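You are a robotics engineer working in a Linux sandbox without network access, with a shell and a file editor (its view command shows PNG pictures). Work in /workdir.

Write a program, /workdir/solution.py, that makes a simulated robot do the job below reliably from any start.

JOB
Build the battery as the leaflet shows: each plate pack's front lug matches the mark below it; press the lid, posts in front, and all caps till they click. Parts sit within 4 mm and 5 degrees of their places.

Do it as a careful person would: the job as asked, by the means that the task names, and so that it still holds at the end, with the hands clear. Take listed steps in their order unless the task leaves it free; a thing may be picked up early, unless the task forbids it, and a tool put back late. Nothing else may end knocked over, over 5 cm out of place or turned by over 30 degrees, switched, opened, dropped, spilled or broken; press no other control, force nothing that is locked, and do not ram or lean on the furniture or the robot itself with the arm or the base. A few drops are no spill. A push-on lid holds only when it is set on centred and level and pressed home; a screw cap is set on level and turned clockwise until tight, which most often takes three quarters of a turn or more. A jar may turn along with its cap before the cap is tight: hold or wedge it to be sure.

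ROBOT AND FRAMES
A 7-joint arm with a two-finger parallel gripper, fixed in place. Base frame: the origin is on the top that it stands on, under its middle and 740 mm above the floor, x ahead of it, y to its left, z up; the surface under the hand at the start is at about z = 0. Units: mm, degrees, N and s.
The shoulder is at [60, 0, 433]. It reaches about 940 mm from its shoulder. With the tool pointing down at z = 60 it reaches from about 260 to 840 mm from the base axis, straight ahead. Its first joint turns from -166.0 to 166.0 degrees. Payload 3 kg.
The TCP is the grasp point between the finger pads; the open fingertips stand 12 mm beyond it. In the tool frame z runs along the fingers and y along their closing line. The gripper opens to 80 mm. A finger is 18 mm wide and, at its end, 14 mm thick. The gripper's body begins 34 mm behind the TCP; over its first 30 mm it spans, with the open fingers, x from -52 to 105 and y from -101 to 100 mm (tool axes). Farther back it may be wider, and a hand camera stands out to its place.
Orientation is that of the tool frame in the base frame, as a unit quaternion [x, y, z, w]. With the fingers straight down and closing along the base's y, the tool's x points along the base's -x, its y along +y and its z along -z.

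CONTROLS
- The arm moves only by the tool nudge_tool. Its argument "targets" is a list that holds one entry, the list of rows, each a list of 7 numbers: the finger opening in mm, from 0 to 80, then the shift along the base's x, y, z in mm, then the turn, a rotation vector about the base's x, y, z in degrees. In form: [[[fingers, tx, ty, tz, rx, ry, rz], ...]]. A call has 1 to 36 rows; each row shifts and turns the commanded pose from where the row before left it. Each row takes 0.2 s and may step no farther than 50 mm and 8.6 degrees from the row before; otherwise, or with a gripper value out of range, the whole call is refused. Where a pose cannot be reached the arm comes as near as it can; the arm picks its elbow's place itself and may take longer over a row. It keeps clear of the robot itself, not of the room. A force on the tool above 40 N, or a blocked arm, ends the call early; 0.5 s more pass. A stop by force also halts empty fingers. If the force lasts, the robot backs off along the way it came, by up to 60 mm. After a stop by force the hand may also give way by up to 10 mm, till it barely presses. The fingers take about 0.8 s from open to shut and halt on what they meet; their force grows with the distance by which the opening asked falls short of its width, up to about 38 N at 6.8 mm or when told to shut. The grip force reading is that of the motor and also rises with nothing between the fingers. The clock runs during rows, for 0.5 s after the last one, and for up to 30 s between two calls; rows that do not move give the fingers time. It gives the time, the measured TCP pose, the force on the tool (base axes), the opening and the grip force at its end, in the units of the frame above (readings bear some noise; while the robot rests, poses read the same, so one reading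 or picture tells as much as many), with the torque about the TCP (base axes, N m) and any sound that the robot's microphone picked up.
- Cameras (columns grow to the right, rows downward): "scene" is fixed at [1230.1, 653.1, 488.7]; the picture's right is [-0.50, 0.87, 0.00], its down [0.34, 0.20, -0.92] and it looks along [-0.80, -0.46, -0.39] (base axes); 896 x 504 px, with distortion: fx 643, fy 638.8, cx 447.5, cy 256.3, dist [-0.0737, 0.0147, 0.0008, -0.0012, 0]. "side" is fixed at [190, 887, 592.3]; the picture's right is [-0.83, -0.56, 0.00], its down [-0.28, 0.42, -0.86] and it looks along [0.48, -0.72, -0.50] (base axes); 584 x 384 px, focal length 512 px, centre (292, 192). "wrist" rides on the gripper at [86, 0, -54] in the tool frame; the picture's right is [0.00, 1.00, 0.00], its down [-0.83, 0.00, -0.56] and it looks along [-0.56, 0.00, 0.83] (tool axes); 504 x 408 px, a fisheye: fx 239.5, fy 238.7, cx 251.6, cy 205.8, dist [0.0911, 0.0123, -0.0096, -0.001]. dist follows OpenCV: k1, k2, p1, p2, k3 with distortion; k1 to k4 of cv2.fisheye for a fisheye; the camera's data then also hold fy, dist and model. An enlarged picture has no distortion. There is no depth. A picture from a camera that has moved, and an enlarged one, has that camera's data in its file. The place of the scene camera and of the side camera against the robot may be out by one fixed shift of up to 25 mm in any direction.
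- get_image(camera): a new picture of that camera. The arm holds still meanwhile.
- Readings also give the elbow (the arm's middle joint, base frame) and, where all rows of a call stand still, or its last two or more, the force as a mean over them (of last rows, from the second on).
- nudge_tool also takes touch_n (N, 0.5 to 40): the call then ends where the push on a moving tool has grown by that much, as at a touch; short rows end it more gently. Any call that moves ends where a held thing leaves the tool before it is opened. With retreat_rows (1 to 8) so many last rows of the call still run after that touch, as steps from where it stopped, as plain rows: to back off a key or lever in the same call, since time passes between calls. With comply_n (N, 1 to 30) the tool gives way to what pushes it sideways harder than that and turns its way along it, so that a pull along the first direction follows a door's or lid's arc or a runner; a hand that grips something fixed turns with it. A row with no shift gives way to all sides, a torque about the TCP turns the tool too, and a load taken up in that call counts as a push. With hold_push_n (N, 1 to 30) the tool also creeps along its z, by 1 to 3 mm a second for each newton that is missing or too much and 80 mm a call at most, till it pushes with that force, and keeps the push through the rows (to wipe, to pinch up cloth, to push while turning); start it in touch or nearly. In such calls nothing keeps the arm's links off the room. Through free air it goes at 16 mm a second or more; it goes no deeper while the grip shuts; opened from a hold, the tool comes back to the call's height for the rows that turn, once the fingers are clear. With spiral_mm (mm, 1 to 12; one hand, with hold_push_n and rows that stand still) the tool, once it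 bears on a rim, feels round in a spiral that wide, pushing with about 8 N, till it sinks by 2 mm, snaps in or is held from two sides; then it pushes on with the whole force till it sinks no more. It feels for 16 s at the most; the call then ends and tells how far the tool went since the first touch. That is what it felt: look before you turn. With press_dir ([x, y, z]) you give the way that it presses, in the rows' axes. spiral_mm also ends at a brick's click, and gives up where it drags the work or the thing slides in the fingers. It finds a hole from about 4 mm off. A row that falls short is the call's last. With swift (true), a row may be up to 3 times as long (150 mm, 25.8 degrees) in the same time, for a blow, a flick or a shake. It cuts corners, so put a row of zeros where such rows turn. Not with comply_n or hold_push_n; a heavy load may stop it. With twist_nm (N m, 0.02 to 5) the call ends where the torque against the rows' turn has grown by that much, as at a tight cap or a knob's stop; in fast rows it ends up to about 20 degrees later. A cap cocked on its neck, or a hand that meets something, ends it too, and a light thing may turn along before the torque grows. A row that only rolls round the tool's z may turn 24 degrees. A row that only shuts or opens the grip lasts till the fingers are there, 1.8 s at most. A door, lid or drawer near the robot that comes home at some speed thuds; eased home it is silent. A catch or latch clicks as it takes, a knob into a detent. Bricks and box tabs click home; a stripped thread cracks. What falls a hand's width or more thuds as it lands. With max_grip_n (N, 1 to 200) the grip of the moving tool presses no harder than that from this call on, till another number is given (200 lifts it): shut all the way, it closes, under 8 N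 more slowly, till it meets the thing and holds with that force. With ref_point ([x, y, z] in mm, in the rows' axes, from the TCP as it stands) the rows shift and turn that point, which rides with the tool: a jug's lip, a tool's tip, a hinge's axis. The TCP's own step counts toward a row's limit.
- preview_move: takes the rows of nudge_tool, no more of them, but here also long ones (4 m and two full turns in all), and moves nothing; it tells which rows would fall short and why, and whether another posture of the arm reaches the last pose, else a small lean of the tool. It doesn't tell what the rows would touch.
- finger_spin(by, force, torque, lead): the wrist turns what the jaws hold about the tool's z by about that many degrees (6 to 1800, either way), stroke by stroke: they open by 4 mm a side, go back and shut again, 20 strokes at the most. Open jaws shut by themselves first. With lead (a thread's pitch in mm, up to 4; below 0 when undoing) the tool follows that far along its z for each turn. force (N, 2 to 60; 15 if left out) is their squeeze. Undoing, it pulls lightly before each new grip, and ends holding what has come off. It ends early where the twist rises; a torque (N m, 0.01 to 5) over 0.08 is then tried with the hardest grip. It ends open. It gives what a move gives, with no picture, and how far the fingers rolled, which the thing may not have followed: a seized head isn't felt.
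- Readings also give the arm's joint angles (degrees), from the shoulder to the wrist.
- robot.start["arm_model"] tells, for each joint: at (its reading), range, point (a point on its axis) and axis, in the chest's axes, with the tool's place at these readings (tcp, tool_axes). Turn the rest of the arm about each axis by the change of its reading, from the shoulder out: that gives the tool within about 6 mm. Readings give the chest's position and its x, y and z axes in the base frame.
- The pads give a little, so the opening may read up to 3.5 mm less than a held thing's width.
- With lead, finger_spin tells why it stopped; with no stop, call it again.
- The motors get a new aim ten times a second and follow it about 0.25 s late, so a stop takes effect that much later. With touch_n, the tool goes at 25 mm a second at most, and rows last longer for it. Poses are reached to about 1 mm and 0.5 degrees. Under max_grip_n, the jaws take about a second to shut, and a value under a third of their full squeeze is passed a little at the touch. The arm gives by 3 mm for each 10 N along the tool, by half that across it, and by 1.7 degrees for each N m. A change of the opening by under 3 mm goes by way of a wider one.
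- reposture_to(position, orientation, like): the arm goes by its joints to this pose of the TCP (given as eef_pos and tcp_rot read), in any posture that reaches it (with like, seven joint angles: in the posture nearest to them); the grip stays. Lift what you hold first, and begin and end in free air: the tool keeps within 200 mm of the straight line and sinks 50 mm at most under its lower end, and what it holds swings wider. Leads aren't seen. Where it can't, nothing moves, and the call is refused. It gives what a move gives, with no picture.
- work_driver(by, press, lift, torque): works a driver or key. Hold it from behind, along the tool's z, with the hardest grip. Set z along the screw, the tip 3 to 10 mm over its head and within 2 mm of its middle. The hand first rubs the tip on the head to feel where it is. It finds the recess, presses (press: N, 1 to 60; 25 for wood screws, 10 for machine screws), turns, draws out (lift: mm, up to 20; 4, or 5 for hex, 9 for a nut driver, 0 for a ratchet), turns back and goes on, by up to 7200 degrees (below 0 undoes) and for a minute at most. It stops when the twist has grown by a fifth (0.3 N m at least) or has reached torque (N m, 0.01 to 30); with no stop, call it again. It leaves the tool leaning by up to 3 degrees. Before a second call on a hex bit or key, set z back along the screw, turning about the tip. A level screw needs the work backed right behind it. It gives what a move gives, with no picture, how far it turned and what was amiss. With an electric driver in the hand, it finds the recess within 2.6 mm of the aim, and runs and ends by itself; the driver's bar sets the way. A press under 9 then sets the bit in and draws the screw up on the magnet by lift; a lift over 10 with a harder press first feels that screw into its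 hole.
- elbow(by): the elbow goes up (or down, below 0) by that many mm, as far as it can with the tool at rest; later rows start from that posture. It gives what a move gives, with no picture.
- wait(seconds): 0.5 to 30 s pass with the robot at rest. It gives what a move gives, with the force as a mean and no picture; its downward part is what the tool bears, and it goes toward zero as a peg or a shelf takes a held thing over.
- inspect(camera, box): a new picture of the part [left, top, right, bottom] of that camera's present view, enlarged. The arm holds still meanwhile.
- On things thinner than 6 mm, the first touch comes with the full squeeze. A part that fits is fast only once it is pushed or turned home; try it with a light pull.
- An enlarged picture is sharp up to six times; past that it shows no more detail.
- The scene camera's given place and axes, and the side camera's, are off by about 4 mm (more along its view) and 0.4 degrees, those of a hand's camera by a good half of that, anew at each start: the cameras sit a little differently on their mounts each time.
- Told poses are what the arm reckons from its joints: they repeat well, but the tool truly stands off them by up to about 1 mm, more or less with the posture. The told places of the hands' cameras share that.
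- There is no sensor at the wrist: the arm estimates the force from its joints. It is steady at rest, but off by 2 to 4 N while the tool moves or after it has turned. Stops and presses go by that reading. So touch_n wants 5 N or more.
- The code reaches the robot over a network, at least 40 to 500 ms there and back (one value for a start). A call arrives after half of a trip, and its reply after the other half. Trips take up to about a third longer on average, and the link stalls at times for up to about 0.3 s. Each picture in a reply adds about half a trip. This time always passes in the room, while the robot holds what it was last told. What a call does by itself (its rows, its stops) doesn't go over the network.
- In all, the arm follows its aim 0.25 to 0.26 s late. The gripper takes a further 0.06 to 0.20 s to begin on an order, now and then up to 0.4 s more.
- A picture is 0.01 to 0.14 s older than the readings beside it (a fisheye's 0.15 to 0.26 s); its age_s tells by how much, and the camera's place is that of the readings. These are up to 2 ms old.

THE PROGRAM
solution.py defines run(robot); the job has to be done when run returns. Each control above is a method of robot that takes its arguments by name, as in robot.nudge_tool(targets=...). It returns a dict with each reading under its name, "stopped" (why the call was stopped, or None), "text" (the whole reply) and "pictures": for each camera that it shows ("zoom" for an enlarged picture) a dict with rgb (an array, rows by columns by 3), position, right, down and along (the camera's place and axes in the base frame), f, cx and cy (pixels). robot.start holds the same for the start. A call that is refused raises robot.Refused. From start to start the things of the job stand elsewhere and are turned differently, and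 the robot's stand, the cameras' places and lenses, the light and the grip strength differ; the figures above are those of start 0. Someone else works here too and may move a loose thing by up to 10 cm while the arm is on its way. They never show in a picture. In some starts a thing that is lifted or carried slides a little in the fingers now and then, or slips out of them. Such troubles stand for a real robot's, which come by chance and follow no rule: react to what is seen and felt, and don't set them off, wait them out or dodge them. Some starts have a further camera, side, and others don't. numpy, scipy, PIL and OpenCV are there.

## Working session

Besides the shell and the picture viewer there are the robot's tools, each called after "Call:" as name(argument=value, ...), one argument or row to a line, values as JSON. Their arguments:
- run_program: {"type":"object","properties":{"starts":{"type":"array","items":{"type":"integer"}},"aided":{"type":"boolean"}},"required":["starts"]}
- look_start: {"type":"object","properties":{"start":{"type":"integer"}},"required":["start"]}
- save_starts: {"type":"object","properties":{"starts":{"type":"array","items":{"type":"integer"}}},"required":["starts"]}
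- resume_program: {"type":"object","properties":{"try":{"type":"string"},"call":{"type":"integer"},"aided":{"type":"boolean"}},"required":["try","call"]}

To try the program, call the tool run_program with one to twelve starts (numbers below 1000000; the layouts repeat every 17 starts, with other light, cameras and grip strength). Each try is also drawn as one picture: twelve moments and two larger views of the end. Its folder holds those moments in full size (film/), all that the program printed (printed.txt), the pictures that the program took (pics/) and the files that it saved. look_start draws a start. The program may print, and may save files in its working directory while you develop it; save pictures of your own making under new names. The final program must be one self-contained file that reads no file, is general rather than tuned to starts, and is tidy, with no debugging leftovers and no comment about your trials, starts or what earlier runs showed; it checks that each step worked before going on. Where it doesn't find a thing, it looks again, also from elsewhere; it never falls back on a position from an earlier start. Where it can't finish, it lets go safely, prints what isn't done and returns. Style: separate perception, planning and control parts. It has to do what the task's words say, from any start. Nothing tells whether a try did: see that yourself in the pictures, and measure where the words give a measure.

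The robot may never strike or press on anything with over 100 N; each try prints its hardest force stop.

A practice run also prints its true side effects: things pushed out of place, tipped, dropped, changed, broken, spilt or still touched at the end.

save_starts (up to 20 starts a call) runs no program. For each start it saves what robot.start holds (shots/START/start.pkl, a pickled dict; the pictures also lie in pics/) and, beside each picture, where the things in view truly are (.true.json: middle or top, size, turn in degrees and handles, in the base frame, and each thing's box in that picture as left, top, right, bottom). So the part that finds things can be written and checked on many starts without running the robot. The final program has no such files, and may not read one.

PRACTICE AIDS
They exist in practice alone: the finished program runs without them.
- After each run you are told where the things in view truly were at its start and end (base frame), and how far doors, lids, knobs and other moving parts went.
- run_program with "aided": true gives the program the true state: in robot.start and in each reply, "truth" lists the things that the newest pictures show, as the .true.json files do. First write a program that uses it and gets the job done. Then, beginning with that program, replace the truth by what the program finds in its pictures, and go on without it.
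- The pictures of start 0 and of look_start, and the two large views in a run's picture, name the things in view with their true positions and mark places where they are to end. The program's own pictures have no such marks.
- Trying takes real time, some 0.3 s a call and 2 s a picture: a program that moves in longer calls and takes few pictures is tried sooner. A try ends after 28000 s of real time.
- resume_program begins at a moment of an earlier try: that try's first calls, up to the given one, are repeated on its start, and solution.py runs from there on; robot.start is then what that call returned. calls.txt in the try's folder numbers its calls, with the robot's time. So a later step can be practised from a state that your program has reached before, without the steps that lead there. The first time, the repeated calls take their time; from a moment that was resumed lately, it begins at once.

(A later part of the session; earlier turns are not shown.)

```bash
cd /workdir && cat src/b_see.py
```

```text
# =============================================================================================
# Perception
# =============================================================================================

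EDGE_BIAS = 1.0      # pixels
TINT_LEVELS = {"red": 0.19, "blue": 0.10, "yellow": 0.14, "green": 0.13}


def tint(rgb, colour):
    """How strongly pixels show a colour, largely regardless of how brightly they are lit."""
    r, g, b = np.moveaxis(rgb, -1, 0)
    total = r + g + b + 25
    if colour == "dark":
        return -np.log(total) / 3
    if colour == "yellow":
        return (np.minimum(r, g) - b) / total
    own, *others = {"red": (r, g, b), "green": (g, r, b), "blue": (b, r, g)}[colour]
    return (own - np.maximum(*others)) / total


class View:
    """A picture with the model of the camera that took it."""

    def __init__(self, picture, mount=np.eye(4), gains=None):
        image = np.asarray(picture["rgb"], np.float32)
        self.image = image * (neutral_gains(image) if gains is None else gains)
        self.size = np.array(image.shape[1::-1])
        axes = np.column_stack([picture["right"], picture["down"], picture["along"]])
        self.pose = make_pose(Rotation.from_matrix(axes).as_matrix(), picture["position"]) @ mount
        self.focal = np.array([picture["f"], picture.get("fy", picture["f"])])
        self.centre = np.array([picture["cx"], picture["cy"]])
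        self.lens = picture.get("model")
        self.distortion = np.array(picture.get("dist", ()), float)
        self.screens = []     # boxes that hide what is behind them

    @property
    def eye(self):
        return self.pose[:3, 3]

    def project(self, points):
        local = transform(inverse(self.pose), points)
        flat = local[:, :2] / np.maximum(local[:, 2:], 1.0)
        if self.lens == "fisheye":
            flat = cv2.fisheye.distortPoints(flat[None], np.eye(3), self.distortion)[0]
        elif self.distortion.size:
            flat = cv2.projectPoints(local, np.zeros(3), np.zeros(3), np.eye(3), self.distortion)[0][:, 0]
        return flat * self.focal + self.centre

    def rays(self, pixels):
        flat = ((np.asarray(pixels, float) - self.centre) / self.focal)[None]
        if self.lens == "fisheye":
            flat = cv2.fisheye.undistortPoints(flat, np.eye(3), self.distortion)
        elif self.distortion.size:
            flat = cv2.undistortPoints(flat, np.eye(3), self.distortion)
        return unit(np.c_[flat.reshape(-1, 2), np.ones(len(pixels))]) @ self.pose[:3, :3].T

    def shows(self, pixels):
        return ((pixels > 1) & (pixels < self.size - 2)).all(-1)

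    def screened(self, boxes):
        """The same view with those of the boxes that are in the picture as further screens."""
        view = copy(self)
        outlines = [self.project(box.points()) for box in boxes]
        view.screens = self.screens + [box for box, pixels in zip(boxes, outlines)
                                       if (pixels.max(0) > 0).all() and (pixels.min(0) < self.size).all()]
        return view

    def colours(self, pixels):
        """Colours at a rows x columns x 2 array of pixel places."""
        return cv2.remap(self.image, pixels.astype(np.float32), None, cv2.INTER_LINEAR,
                         borderMode=cv2.BORDER_REPLICATE)

    def mask(self, colour):
        mask = (tint(cv2.GaussianBlur(self.image, (0, 0), 0.7), colour) > TINT_LEVELS[colour]).astype(np.uint8)
        if colour == "yellow":      # red beside green blurs into a thin yellow seam
            mask = cv2.morphologyEx(mask, cv2.MORPH_OPEN, cv2.getStructuringElement(cv2.MORPH_ELLIPSE, (5, 5)))
        return mask

    def patches(self, colour, least_area):
        """Convex hulls of the connected regions of one colour."""
        contours = cv2.findContours(self.mask(colour), cv2.RETR_EXTERNAL, cv2.CHAIN_APPROX_SIMPLE)[0]
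        hulls = [cv2.convexHull(contour)[:, 0].astype(np.float32) for contour in contours]
        return [hull for hull in hulls if cv2.contourArea(hull) >= least_area]

    def silhouette(self, points):
        return cv2.convexHull(self.project(points).astype(np.float32))[:, 0]


def neutral_gains(image):
    """Channel gains that take the colour cast out of a picture."""
    pixels = image[::4, ::4].reshape(-1, 3).astype(np.float32)
    plain = pixels[(pixels.min(1) > 0.55 * pixels.max(1)) & (pixels.max(1) > 40) & (pixels.max(1) < 250)]
    if len(plain) < 100:
        return np.ones(3, np.float32)
    return 1 / np.median(plain / plain.mean(1, keepdims=True), axis=0)


def centroid(hull):
    moments = cv2.moments(hull)
    return np.array([moments["m10"], moments["m01"]]) / moments["m00"]


def overlap(first, second):
    common = cv2.intersectConvexConvex(first, second)[0]
    return common / max(cv2.contourArea(first) + cv2.contourArea(second) - common, 1.0)


# ---- Fitting a shape to the edges in pictures ------------------------------------------------

def edge_probes(view, shape, pose):
    """Points on the shape's visible edges: (points in its frame, outward picture normals, sort)."""
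    hulls, edges = [], []
    for corners, colour in shape.outlines:
        pixels = view.project(transform(pose, corners)).astype(np.float32)
        order = cv2.convexHull(pixels, returnPoints=False)[:, 0]
        edges.append((corners[order], corners[np.roll(order, -1)], colour))
        hulls.append((pixels[order], colour))
    edges += [(np.array([start], float), np.array([end], float), sort) for start, end, sort in shape.lines]
    screens = view.screens + [solid.at(pose) for solid in shape.solids]
    for starts, ends, sort in edges:
        spans = view.project(transform(pose, ends)) - view.project(transform(pose, starts))
        counts = np.clip(length(spans) / 8, 1, 24).astype(int)
        owner = np.repeat(np.arange(len(counts)), counts)
        along = np.concatenate([(np.arange(count) + 0.5) / count for count in counts])[:, None]
        points = starts[owner] * (1 - along) + ends[owner] * along
        placed = transform(pose, points)
        pixels = view.project(placed)
        visible = view.shows(pixels)
        for screen in screens:
            visible &= ~screen.hides(view.eye, placed)
        for hull, colour in hulls:
            if colour == sort != "dark":
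                visible &= [cv2.pointPolygonTest(hull, pixel, True) < 1 for pixel in pixels.tolist()]
        if visible.any():
            yield points[visible], (unit(spans)[owner, ::-1] * (1, -1))[visible], sort


def find_edges(view, pixels, normals, sort, reach):
    """Searches along each normal; gives the distance to the edge and whether there is one."""
    steps = np.arange(-reach - 2, reach + 2.1, 0.5)
    track = pixels[:, None] + normals[:, None] * steps[:, None]
    sideways = (normals[:, ::-1] * (1, -1))[:, None]
    widths = (-3, -1.5, 0, 1.5, 3) if sort.endswith(("ridge", "step")) else (-1, 0, 1)
    colours = np.mean([view.colours(track + width * sideways) for width in widths], axis=0)
    if sort.endswith("ridge"):
        strength = gaussian_filter1d(tint(colours, "dark"), 2.6, axis=1, order=2) / 0.0008
        if sort == "green ridge":
            strength *= tint(colours, "green") > TINT_LEVELS["green"] / 2
    elif sort == "step":
        strength = length(gaussian_filter1d(np.log(colours + 30), 2, axis=1, order=1)) / 0.02
    else:
        strength = -gaussian_filter1d(tint(colours, sort), 2, axis=1, order=1) / 0.008
    strength = strength * (1 - 0.5 * (steps / steps[-1]) ** 2)
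    best = strength[:, 4:-4].argmax(1) + 4
    rows = np.arange(len(best))
    if sort.endswith("ridge"):
        sharp = -gaussian_filter1d(colours.sum(2), 2.6, axis=1, order=2)
    else:
        contrast = colours[rows, best + 3] - colours[rows, best - 3]
        if sort in TINT_LEVELS:
            contrast -= 0.8 * contrast.mean(1, keepdims=True)
        sharp = (gaussian_filter1d(colours, 1.6, axis=1, order=1) * contrast[:, None]).sum(2)
    peak = np.where(abs(np.arange(len(steps)) - best[:, None]) <= 3, sharp, -np.inf).argmax(1)
    before, at, after = (sharp[rows, peak + side] for side in (-1, 0, 1))
    fraction = np.clip(0.5 * (before - after) / np.minimum(before - 2 * at + after, -1e-6), -0.5, 0.5)
    return steps[peak] + 0.5 * fraction, strength[rows, best] > 1


def fit_edges(views, shape, place, spread, reaches=(24, 12, 6, 3)):
    """Finds the numbers x for which place(x, view) lays the shape on its edges in all views.

    spread tells how far each number is expected to be from zero.  Blur makes outlines seem a little
    wider or narrower than they are; that is fitted along.  Gives x and the share of the visible edges
    that were found in their places.
    """
    x, free = np.zeros(len(spread)), np.flatnonzero(spread)
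    prior = np.append(np.take(spread, free), EDGE_BIAS) ** -2.0
    for reach in reaches:
        matches, is_outline, expected = [], [], 0
        for view in views:
            found = []
            for points, normals, sort in edge_probes(view, shape, place(x, view)):
                pixels = view.project(transform(place(x, view), points))
                distances, seen = find_edges(view, pixels, normals, sort, reach)
                found.append(np.c_[points, normals, pixels + normals * distances[:, None]][seen])
                is_outline += [sort in TINT_LEVELS] * seen.sum()
                expected += len(points)
            if sum(map(len, found)):
                matches.append((view, *np.split(np.vstack(found), [3, 5], axis=1)))
        if len(is_outline) < 8:
            return x, 0.0

        def misses(x):
            return np.concatenate([((view.project(transform(place(x, view), points)) - edges) * normals).sum(1)
                                   for view, points, normals, edges in matches])

        for _ in range(4):
            miss = misses(x)
            slopes = np.column_stack([(misses(x + 0.01 * np.eye(len(x))[i]) - miss) / 0.01 for i in free] + [is_outline])
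            weights = 80 * len(matches) / len(miss) / (1 + (miss / max(0.7, reach / 5)) ** 2)
            stiffness = slopes.T @ (slopes * weights[:, None]) + np.diag(prior)
            x[free] -= np.linalg.solve(stiffness, slopes.T @ (weights * miss) + prior * np.append(x[free], 0))[:-1]
    pixels_per_mm = np.concatenate([view.focal[0] / length(transform(place(x, view), points) - view.eye)
                                    for view, points, _, _ in matches])
    return x, np.sum(abs(misses(x)) < np.maximum(1.5, 0.6 * pixels_per_mm)) / expected


def refine(views, shape, pose, frame, spread, **options):
    """Fits a pose that may give along and about the axes of frame; gives it with its support."""
    step, support = fit_edges(views, shape, lambda x, view: displaced(pose, frame, x), spread, **options)
    return displaced(pose, frame, step), support


# ---- The case --------------------------------------------------------------------------------

def spot_case(view):
    """Rough poses of the green things shaped like the case, as (likeness, pose)."""
    corners = CASE_BODY.points(50)

    def pose_of(x):
        return shift(x[0], x[1], RIM_HEIGHT) @ turn(z=x[2])

    found = []
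    for hull in view.patches("green", 250):
        def unlikeness(x):
            return 1 - overlap(view.silhouette(transform(pose_of(x), corners)), hull)

        ray = view.rays([centroid(hull)])[0]
        middle = view.eye + ray * (0.65 * RIM_HEIGHT - view.eye[2]) / min(ray[2], -1e-3)
        if length(middle) < 1000:
            guess = min(((*middle[:2], yaw) for yaw in range(0, 180, 10)), key=unlikeness)
            best = minimize(unlikeness, guess, method="Nelder-Mead",
                            options={"initial_simplex": guess + 10 * np.eye(4, 3, -1), "xatol": 0.2, "fatol": 1e-3})
            found.append((1 - best.fun, pose_of(best.x)))
    return [(likeness, pose) for likeness, pose in found if likeness > 0.45]


def calibrate(views, case):
    """Fits the case and the hand camera's seat on its mount together: (case, mount, support)."""
    def place(x, view):
        mount = displaced(np.eye(4), np.eye(4), x[6:])
        return view.pose @ inverse(mount) @ inverse(view.pose) @ displaced(case, case, x[:6])

    x, support = fit_edges(views, CASE_SHAPE, place, (8, 8, 0, 0, 0, 4, 2.5, 2.5, 2.5, 0.3, 0.3, 0.3),
                           reaches=(24, 16, 8, 4, 2))
    return displaced(case, case, x[:6]), displaced(np.eye(4), np.eye(4), x[6:]), support


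def read_marks(views, case):
    """The colour of the mark under each cell on the case's -y wall, or None if they are not there."""
    patch = np.array([(x, CASE_BODY.low[1], z - MARK_DEPTH) for x, z in product(np.linspace(-5, 5, 7), repeat=2)])
    for view in views:
        if transform(inverse(case), view.eye)[1] < 2 * CASE_BODY.low[1]:
            colours = view.colours(np.array([view.project(transform(case, patch + (x, 0, 0))) for x in CELLS]))
            red, blue = ((tint(colours, colour) > TINT_LEVELS[colour] / 2).mean(1) for colour in ("red", "blue"))
            if abs(red - blue).min() > 0.25:
                return ["red" if more else "blue" for more in red > blue]
    return None


def locate_leaflet(views, case, assumed):
    """The pose of the board behind the case: the plane on which the pictures agree, or else the assumed one."""
    sheet = np.array([[(x, 0, z) for x in range(-150, 151, 3)] for z in range(12, 170, 3)], float)

    def agreement(pose):
        points = transform(pose, sheet.reshape(-1, 3))
        prints = [np.log(view.colours(view.project(points).reshape(len(sheet), -1, 2)) + 30) for view in views]
        details = unit(np.array([(cv2.blur(image, (3, 3)) - cv2.blur(image, (13, 13))).ravel() for image in prints]))
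        return np.sort(np.triu(details @ details.T, 1).ravel())[-3:].mean()

    if agreement(assumed) > 0.5:
        return assumed
    best = max((leaflet_pose(case, *place) for place in product(range(140, 330, 4), range(-24, 25, 2))), key=agreement)
    return best if agreement(best) > 0.4 else assumed


# ---- Loose parts -----------------------------------------------------------------------------

def locate_spots(views, colour):
    """Triangulates the small patches of one colour; gives (position, diameter) for each."""
    owners, eyes, rays, widths = [], [], [], []
    for index, view in enumerate(views):
        for hull in view.patches(colour, 5):
            ray, right, below = view.rays(centroid(hull) + np.eye(3, 2, -1))
            area = (cv2.contourArea(hull) + cv2.arcLength(hull, True) / 2) * length(np.cross(right - ray, below - ray))
            owners.append(index)
            eyes.append(view.eye)
            rays.append(ray)
            widths.append(2 * np.sqrt(area / np.pi))
    owners, eyes, rays, widths = map(np.array, (owners, eyes, rays, widths))

    def meeting(members):
        across = np.eye(3) - rays[members, :, None] * rays[members, None, :]
        return np.linalg.lstsq(across.sum(0), np.einsum("nij,nj->i", across, eyes[members]), rcond=None)[0]

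    candidates = []
    for pair in map(list, combinations(range(len(owners)), 2)):
        point = meeting(pair)
        misses, diameters = length(np.cross(point - eyes, rays)), length(point - eyes) * widths
        agree = (misses < 3.0) & (diameters > 8) & (diameters < 34)
        if owners[pair[0]] != owners[pair[1]] and agree[pair].all() and -6 < point[2] < 165:
            candidates.append((misses[agree].mean() / 2 - len(set(owners[agree])), np.flatnonzero(agree)))
    spots, used = [], set()
    for _, members in sorted(candidates, key=lambda candidate: candidate[0]):
        members = [member for member in members if member not in used]
        if len(set(owners[members])) >= 2:
            used.update(members)
            point = meeting(members)
            spots.append((point, np.median(length(point - eyes[members]) * widths[members])))
    return spots


def spot_parts(views, case, leaflet, expected):
    """Tells parts by their coloured patches: (expected ones that are in their places, rough poses of others)."""
    work_area = Box((-600, -500, -110), (600, 260, 80)).at(case)
    printed = Box((-80, -49, -40), (80, -38, 0)).at(case), LEAFLET_ROOM.grown(3).at(leaflet)
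    spots = {colour: {index: (point, size) for index, (point, size) in enumerate(locate_spots(views, colour))
                      if work_area.distance(point) < 0 and all(box.distance(point) > 0 for box in printed)}
             for colour in ("red", "blue", "yellow")}
    in_place = []
    for part in expected:
        misses = {(colour, index): length(point - transform(part.pose, landmark))
                  for colour, landmark in part.kind.landmarks for index, (point, _) in spots[colour].items()}
        shown = {colour for (colour, _), miss in misses.items() if miss < 7}
        if len(shown) == len(part.kind.landmarks) or (part.known and min(misses.values(), default=np.inf) < 4):
            in_place.append(part)
            for (colour, index), miss in misses.items():
                if colour in shown and miss < 13:
                    del spots[colour][index]
    reds, blues, yellows = spots.values()

    def pairs(distance):
        fits = sorted((abs(length(red - blue) - distance), i, j)
                      for (i, (red, _)), (j, (blue, _)) in product(reds.items(), blues.items()))
        for error, i, j in fits:
            if error < 6 and i in reds and j in blues:
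                yield frame_along(reds.pop(i)[0], blues.pop(j)[0])

    others = [(PACK, frame @ turn(z=-90) @ shift(z=-LUG_HEIGHT)) for frame in pairs(2 * LUG_OFFSET)]
    others += [(LID, frame @ shift(0, *-PLUS_POST[1:])) for frame in pairs(length(PLUS_POST - MINUS_POST))]
    others += [(POST_CAP, shift(*point - 10 * UP)) for point, size in reds.values() if size > 14]
    others += [(VENT_CAP, shift(*point - 18 * UP)) for point, size in yellows.values() if size > 11]
    return in_place, [Part(kind, pose, known=False) for kind, pose in others]


def frame_along(start, end):
    """The frame midway between two points, with x from one to the other and y level."""
    x = unit(end - start)
    y = unit(np.cross(UP, x))
    return make_pose(np.column_stack([x, y, np.cross(x, y)]), (start + end) / 2)


def fit_resting(views, part, rise=0):
    """The exact pose of a part of known tilt whose height may be off by a rise, and its support in the newest view."""
    shape, frame = part.kind.shape, shift(*part.landmark)
    shape = Shape(shape.outlines, [], shape.solids)
    spin = 0 if part.kind.is_round and abs(part.pose[2, 2]) > 0.9 else 6
    pose, _ = refine(views, shape, part.pose, frame, (6, 6, rise, 0, 0, spin), reaches=(40, 20, 10, 5, 3))
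    return pose, refine(views[-1:], shape, pose, frame, (0.3, 0.3, 0, 0, 0, 0), reaches=(6, 3))[1]


def support_for(views, shape, pose):
    """The share of a shape's edges that are found when each picture may be slightly out of place."""
    def place(x, view):
        return shift(*x.reshape(-1, 3)[views.index(view)]) @ pose

    return fit_edges(views, shape, place, np.ones(3 * len(views)), reaches=(12, 6, 3))[1]


def with_bore_at_foot(views, pose):
    """The pose of the post cap, turned end for end if need be: seen end on, a dark bore tells its foot."""
    ways = [pose, pose @ shift(z=POST_CAP.bounds.high[2]) @ turn(y=180)]
    facing = np.array([[-unit(view.eye - way[:3, 3]) @ way[:3, 2] for view in views] for way in ways])
    if facing.max() < 0.7:
        return pose
    end, view = facing.max(1).argmax(), views[facing.max(0).argmax()]
    pixels = view.project(transform(ways[end], rings((7.5, 0), (3.5, 0))))
    rim, middle = tint(view.colours(pixels.reshape(2, -1, 2)), "dark")
    return ways[end if np.percentile(middle, 80) - np.median(rim) > 0.16 else 1 - end]


def fit_turned(views, part, solids):
    """The pose of a part that may lie any way round its landmarks, among some solid boxes, and its support."""
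    kind, frame = part.kind, shift(*part.landmark)
    if kind.is_round:
        ways = [turn(z=yaw) @ turn(y=slope) for slope, count in ((0, 1), (45, 6), (90, 12), (135, 6), (180, 1))
                for yaw in np.arange(count) * 360 / count]
    else:
        ways = [turn(*angle * unit(np.subtract(*part.landmarks))) @ part.pose for angle in range(0, 360, 10)]
    upright = turn(z=bearing(part.pose[:, 0]))
    fits = []
    for way, give, bonus in [(upright, 0, 0.09), (upright @ turn(y=180), 0, 0.04), *product(ways, [10], [0])]:
        guess = part.turned(way)
        if transform(guess, corners_of(kind.solids))[:, 2].min() > -14:
            pose, support = refine(views, kind.shape, guess, frame, (4, 4, 4, give, give, 10), reaches=(24, 12, 6, 3))
            is_buried = clearances(pose[None], [kind.solids[0].grown(-2.5)], solids)[0] < 0
            fits.append((support, bonus - 0.25 * is_buried, pose))
    fits = [(support_for(views, kind.shape, pose), bonus, pose)
            for _, bonus, pose in sorted(fits, key=lambda fit: sum(fit[:2]))[-8:]]
    support, _, pose = max(fits, key=lambda fit: sum(fit[:2]), default=(0.0, 0, part.pose))
    if kind is POST_CAP:
        pose = with_bore_at_foot(views, pose)
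    if kind.is_round:
        pose = Part(kind, pose).turned(turn(z=bearing(pose[:, 2])) @ turn(y=tilt(pose)))
    return pose, support


def fit_fallen(views, part, solids):
    """As fit_turned, but a cap is also sought close by, since its patch may have merged with a like one."""
    fits = [fit_turned(views, part, solids)]
    if part.kind.is_round and fits[0][1] < 0.75:
        fits += [fit_turned(views, Part(part.kind, shift(*offset) @ part.pose), solids)
                 for offset in rings((9, 3))[::6]]
    return max(fits, key=lambda fit: fit[1])


def fit_held(view, tool, load, pads):
    """The pose in the tool frame of a part that may have slid about the middle of the pads, and its support."""
    kind, frame = load.kind, tool @ shift(*pads)
    skew = max(max(pinch.skews) for pinch in kind.pinches)
    spread = (1.5, 0.5, 2, 0.3, 3, 0.3) if kind.is_round else (3, 0.5, 3, 0.4 + skew / 6, 8, 0.4)
    best = load.pose, 0.0
    for pivot, slide in sorted(product((0, -7, 7, -15, 15, -24, 24), (0, 3, 6, -3)), key=length):
        guess = shift(z=-slide) @ displaced(tool @ load.pose, frame, (0, 0, 0, 0, pivot, 0))
        pose, support = refine([view], kind.shape, guess, frame, spread, reaches=(12, 6, 3) if kind.is_round else (32, 16, 8, 3))
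        if support > best[1] + 0.05:
            best = inverse(tool) @ pose, support
        if best[1] > 0.85:
            break
    return best


def fit_fixture(view, shape, pose):
    """The small shift that lays a thing of known pose on its edges in this picture."""
    fitted, support = refine([view], shape, pose, pose, (1, 1, 1, 0, 0, 0.3), reaches=(12, 8, 4, 2))
    return fitted @ inverse(pose) if support > 0.4 else np.eye(4), support


class Eyes:
    """Takes the pictures, and keeps what is known about the hand camera."""

    def __init__(self, robot, arm):
        self.robot, self.arm = robot, arm
        self.wide_view = View(robot.start["pictures"]["wrist"])
        self.camera_in_tool = inverse(arm.pose) @ self.wide_view.pose
        self.mount = np.eye(4)
        self.gains = None

    def _hand_view(self, picture):
        fingers = [box.grown(1.0).at(self.arm.pose) for box in finger_boxes(self.arm.gap)]
        return View(picture, self.mount, self.gains).screened(fingers)

    def fixed(self):
        return [View(self.robot.get_image(camera=name)["pictures"][name])
                for name in self.robot.start["pictures"] if name in ("scene", "side")]

    def wide(self):
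        picture = self.robot.get_image(camera="wrist")["pictures"]["wrist"]
        self.gains = neutral_gains(picture["rgb"])
        return self._hand_view(picture)

    def close(self, points):
        """An enlarged hand camera picture that takes in the points."""
        self.wide_view.pose = self.arm.pose @ self.camera_in_tool @ self.mount
        pixels = self.wide_view.project(points)
        low = np.clip(pixels.min(0), 0, self.wide_view.size - 60)
        high = np.clip(pixels.max(0), low + 60, self.wide_view.size)
        box = [int(round(value)) for value in (*low, *high)]
        return self._hand_view(self.robot.inspect(camera="wrist", box=box)["pictures"]["zoom"])
```

```bash
cd /workdir && head -260 src/c_plan.py
```

```text
# =============================================================================================
# Planning
# =============================================================================================

SURVEY_HEIGHT = 300.0
STROKE = 10.0           # the fingers come and go this much wider than the part
HOVER = 32.0            # the lift that frees a part from its holder, or the fingers from a part
EASY_SPAN = 245.0       # with the wrist nearer to the shoulder, the elbow folds toward its stop
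FRONT_LINE = -175       # in the case's frame; no part is put nearer to the bench's edge
REGRASP_COST = 80.0
PAD_SPOTS = ((0, 6, 0), (0, 8, 4), (-4, 8, 9), (4, 8, 9))     # x and z in the tool frame, cost


class Scene:
    """What stands where."""

    def __init__(self, case):
        self.case = case
        self.leaflet = leaflet_pose(case)
        self.fixtures = [box.at(case) for box in CASE_JIG]
        self.supplied = []    # the parts as they stood in the rack and the tray
        self.loose = []
        self.built = []

    @property
    def lid(self):
        """The pose of the lid on the case."""
        return next((part.pose for part in self.built if part.kind is LID), self.case @ shift(z=-LID_DEPTH))

    def note_supply(self):
        """Takes the parts that stand as they are supplied for known, and adds their holders."""
        for part in self.loose:
            yaw = bearing(self.case[:, 0])
            turned = 0 if part.kind.is_round else bearing(part.pose[:, 0]) - yaw
            upright = part.turned(turn(z=yaw + (90 * round(turned / 90) if part.kind.holder else turned)))
            upright[2, 3] = part.kind.supply_height
            if part.is_at(upright, 6, 12) and not self.is_in_holder(part):
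                part.pose, part.known = upright, True
                self.fixtures += [box.at(upright) for box in part.kind.holder]
                self.supplied.append(Part(part.kind, upright))

    def note_seated(self, kind, seats):
        """Counts parts that lie fully home in a seat as built."""
        for part in [part for part in self.loose if part.kind is kind]:
            for seat in self.empty(seats):
                if part.is_at(seat, 1.2 if kind.clicks else 4, 5):
                    self.loose.remove(part)
                    self.built.append(Part(kind, seat))

    def things(self, but=None):
        parts = [part for part in self.loose + self.built if part is not but]
        return [CASE_BODY.at(self.case)] + self.fixtures + [box for part in parts for box in part.boxes]

    def obstacles(self, but=None):
        return [BENCH, LEAFLET_ROOM.at(self.leaflet)] + STAND + self.things(but)

    def solids(self, but=None, case_boxes=CASE_WALLS):
        """The boxes that are sure to be where they are thought to be."""
        parts = [part for part in self.loose + self.built if part.known and part is not but]
        return [box.at(self.case) for box in case_boxes] + self.fixtures + [box for part in parts for box in part.boxes]

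    def screens(self, but=None):
        """The boxes that are sure to hide what is behind them."""
        return [box.grown(-0.8) for box in self.solids(but, [CASE_BODY])]

    def is_covered(self, part, pose):
        """Tells whether another loose part lies in the way of a part that comes down to a pose."""
        others = [box for other in self.loose if other is not part for box in other.boxes]
        poses = np.array([shift(z=height) @ pose for height in range(10, 100, 10)])
        return bool(others) and clearances(poses, [box.grown(-1.5) for box in part.kind.solids], others).min() < 0

    def skyline(self):
        """The height above which nothing stands in the work area."""
        return corners_of(self.things())[:, 2].max()

    def has_all(self, kind):
        return sum(part.kind is kind and part.known for part in self.loose + self.built) >= PARTS_LIST[kind]

    def is_double(self, part):
        """Tells whether a doubtful part is where a known one is."""
        return any(other.known and length(other.landmark - part.landmark) < 12 for other in self.loose + self.built)

    def empty(self, seats):
        return [seat for seat in seats if not any(part.is_at(seat, 5, 10) for part in self.built)]

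    def is_in_holder(self, part):
        return bool(part.kind.holder) and any(part.is_at(home.pose, 6, 12) for home in self.supplied)

    def neighbours(self, part):
        """The loose parts of other kinds that lie close by a part."""
        return [other for other in self.loose if other.kind is not part.kind and not self.is_in_holder(other)
                and clearances(part.pose[None], part.kind.solids, other.boxes, 40.0)[0] < 30]

    def choices(self, kind, seat):
        """The loose parts for a seat: strays first, then those that face the right way, the nearest first."""
        def rank(part):
            is_tidy = self.is_in_holder(part)
            is_reversed = not kind.is_round and part.pose[:, 1] @ seat[:, 1] < 0
            return part.failures // 2, is_tidy, is_tidy and is_reversed, length(part.middle - self.case[:3, 3])

        return sorted((part for part in self.loose if part.kind is kind
                       and not (self.is_in_holder(part) and self.is_covered(part, part.pose))), key=rank)


@dataclass(eq=False)
class Grasp:
    take: np.ndarray      # the tool in the part's frame before the fingers close
    hold: np.ndarray      # the same once they have squared the part
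    point: np.ndarray     # the middle between the pads, in the part's frame
    width: float
    cost: float
    can_seat: bool = False
    is_rough: bool = False    # the pads meet edges, so the part may turn between them

    def fits(self, gap):
        return (6 if self.is_rough else self.width - 3.5) < gap < self.width + 2.5


@dataclass(eq=False)
class Transfer:
    """One move of a part: to its seat, or to a place on the bench where it can be grasped anew."""
    grasp: Grasp
    source: np.ndarray
    target: np.ndarray
    rest: np.ndarray = None     # how the part settles, if the target is on the bench


@dataclass(eq=False)
class Shove:
    """A move of a part over the bench with shut fingers, which push its side or press on its top."""
    tool: np.ndarray
    shifts: np.ndarray
    presses: bool
    outcome: np.ndarray   # the pose in which the part should end


@lru_cache(maxsize=None)
def grasps_of(kind):
    """All grasps in which the hand keeps off the part itself."""
    grasps = []
    for pinch, side, lean in product(kind.pinches, (0,) if kind.is_round else (0, 180), np.arange(-180, 180, 7.5)):
        for (x, z, cost), skew in product(PAD_SPOTS, pinch.skews):
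            tool = tool_turn(side, lean) @ shift(-x, 0, -z)
            cost += pinch.cost + abs(lean) * 0.6 + abs(skew) * 2
            grasps.append(Grasp(pinch.frame @ shift(z=abs(skew) / 3) @ turn(x=skew) @ tool, pinch.frame @ tool,
                                pinch.frame[:3, 3], pinch.width, cost, pinch.can_seat))
    takes = np.array([grasp.take for grasp in grasps])
    free = {width: clearances(takes, finger_boxes(width + STROKE) + HAND_BOXES, kind.solids) > 1
            for width in {pinch.width for pinch in kind.pinches}}
    return [grasp for index, grasp in enumerate(grasps) if free[grasp.width][index]]


def rough_grasps(part, yaw):
    """Grasps from above across the whole of a small part, closing along a yaw or at some angle to it."""
    corners, grasps = transform(part.pose, part.kind.shape.corners), []
    for angle, lean, (x, z, cost) in product(range(0, 360, 15), range(-48, 25, 8), PAD_SPOTS):
        rotation = tool_turn(yaw + angle, lean)
        spans = corners @ rotation[:3, 1]
        point = np.r_[(corners[spans.argmin()] + corners[spans.argmax()])[:2] / 2, part.middle[2]]
        tool = inverse(part.pose) @ shift(*point) @ rotation @ shift(-x, 0, -z)
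        askew = abs(np.sin(2 * np.arccos(0.999 * rotation[:, 1] @ part.pose[:, 2])))
        grasps.append(Grasp(tool, tool, transform(inverse(part.pose), point), round(np.ptp(spans)),
                            cost + 40 * askew, is_rough=True))
    return grasps


def pushed_motions(body, ahead, lever):
    """How a box that rests on its corners slides and turns, in 10 mm steps of a push that passes left of its middle."""
    middle = shift(*body.centred[:3, 3])
    base = length(transform(inverse(middle), body.points())[:, :2]).max()
    rate = 10 / (base ** 2 + lever ** 2)
    step = displaced(np.eye(4), middle, (*rate * base ** 2 * ahead, 0, 0, -np.degrees(rate * lever)))
    return np.array([np.linalg.matrix_power(step, count) for count in range(14)])


def way_out(tool):
    """The most nearly upward direction in which open fingers slide off a part."""
    return unit(UP - tool[:3, 1] * tool[2, 1])


def excess(values, easy, limit):
    """Zero up to the easy value, growing to one at the limit, and infinite past it."""
    share = np.maximum((values - easy) / (limit - easy), 0)
    return np.where(share <= 1, share, np.inf)


def cheapest_transfers(grasps, sources, taking, targets, leaving, most):
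    """Transfers from costs by source and grasp and by target and grasp; each differs from those before it."""
    while True:
        totals = taking.min(0) + leaving.min(0)
        best = totals.argmin()
        if not totals[best] < most:
            return
        source, target = taking[:, best].argmin(), leaving[:, best].argmin()
        yield Transfer(grasps[best], sources[source], *targets[target])
        taking[source] += 3
        taking[:, best] += 5
        leaving[target] += 5


class Reach:
    """What the arm can do with its elbow up, and the routes that suit it."""

    def __init__(self, start):
        model = start["arm_model"]
        chest = make_pose(np.transpose(start["chest axes"]), start["chest position"])
        points, axes = transform(chest, model["point"]), np.array(model["axis"]) @ chest[:3, :3].T
        self.shoulder, elbow, wrist = points[1], points[3], points[5]
        self.upper_arm, self.forearm = length(elbow - self.shoulder), length(wrist - elbow)
        self.crook = np.arccos(unit(wrist - elbow) @ axes[4])
        hand = transform(chest, model["tcp"]) - wrist
        self.hand_length, self.hand_offset = hand @ axes[6], length(np.cross(hand, axes[6]))

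    def outward(self, points):
        return (points[..., :3] - self.shoulder) * (1, 1, 0)

    def postures(self, tools):
        """For each tool pose, the strain (zero well within the joint ranges) and the forearm's pose."""
        axis, facing, radial = tools[:, None, :3, 2], -tools[:, None, :3, 0], unit(self.outward(tools[:, None, :, 3]))
        ahead = radial - (dot(radial, axis) / (1.001 - axis[..., 2]))[..., None] * (axis - UP)
        aside = np.cross(ahead, axis)
        swings = np.radians(np.arange(-100, 101, 4))
        offset = ahead * np.cos(swings)[:, None] + aside * np.sin(swings)[:, None]
        wrist = tools[:, None, :3, 3] - self.hand_length * axis - self.hand_offset * offset
        span, arm, full = length(wrist - self.shoulder), unit(wrist - self.shoulder), self.upper_arm + self.forearm
        with np.errstate(invalid="ignore"):
            fold = self.crook + np.arccos((span ** 2 + self.forearm ** 2 - self.upper_arm ** 2) / (2 * span * self.forearm))
            across, along = dot(offset, arm), dot(axis, arm)
            bend = np.arctan2(across, along) - np.arccos(np.cos(fold) / np.hypot(across, along))
            forearm = axis * np.cos(bend)[..., None] + offset * np.sin(bend)[..., None]
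            elbow_hinge, hinge = unit(np.cross(arm, forearm)), np.cross(offset, axis)
            swivel, twist = np.degrees(np.arccos(0.9999 * dot(elbow_hinge, np.array([unit(np.cross(UP, arm)), unit(hinge)]))))
            roll = (np.degrees(np.arctan2(dot(facing, aside), dot(facing, ahead))) + 135) % 360 - 135
            strain = (14 * excess(span, full - 20, full - 6) + 30 * excess(span.min(1, keepdims=True), 240, 212)
                      + 12 * excess(np.degrees(bend), -18, -30) + 20 * excess(swivel, 6, 30) + 20 * excess(twist, 60, 125)
                      + 12 * excess(abs(roll - np.degrees(swings) - 45), 138, 158) + abs(roll) / 40)
        best = np.arange(len(tools)), strain.argmin(1)
        forearms = tools.copy()
        forearms[:, :3] = np.stack([np.cross(hinge[best], forearm[best]), hinge[best], forearm[best], wrist[best]], -1)
        return strain[best], np.nan_to_num(forearms)

    def easy_joints(self, tool, joints):
        """Rough joint angles for a pose with the elbow over the arm, from those of another posture."""
        forearm = self.postures(tool[None])[1][0]
        last = 135 - (bearing(tool[:, 1::-1].T @ forearm[:, 1] * (1, -1)) + 135) % 360
        return [bearing(self.outward(forearm[:, 3])), joints[1], 0, joints[3], -last - self.polar(tool)[3], joints[5], last]

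    def polar(self, tool):
        """Bearing, radius and height of a pose, and its roll and two leans against the outward direction."""
        radial = self.outward(tool[:, 3])
        local = turn(z=-bearing(radial)) @ tool
        lean = (180 - tilt(local)) * unit(np.cross(local[:3, 2], UP))
        roll = (bearing((turn(*-lean) @ local)[:, 1]) - 90 + 135) % 360 - 135
        return np.r_[bearing(radial), length(radial), tool[2, 3], roll, lean[:2]]

    def from_polar(self, polar):
        heading, radius, height, roll, *lean = polar
        return shift(*self.shoulder[:2]) @ turn(z=heading) @ shift(radius, 0, height) @ turn(*lean) @ tool_turn(roll)

    def ring(self, point, height, outer):
```

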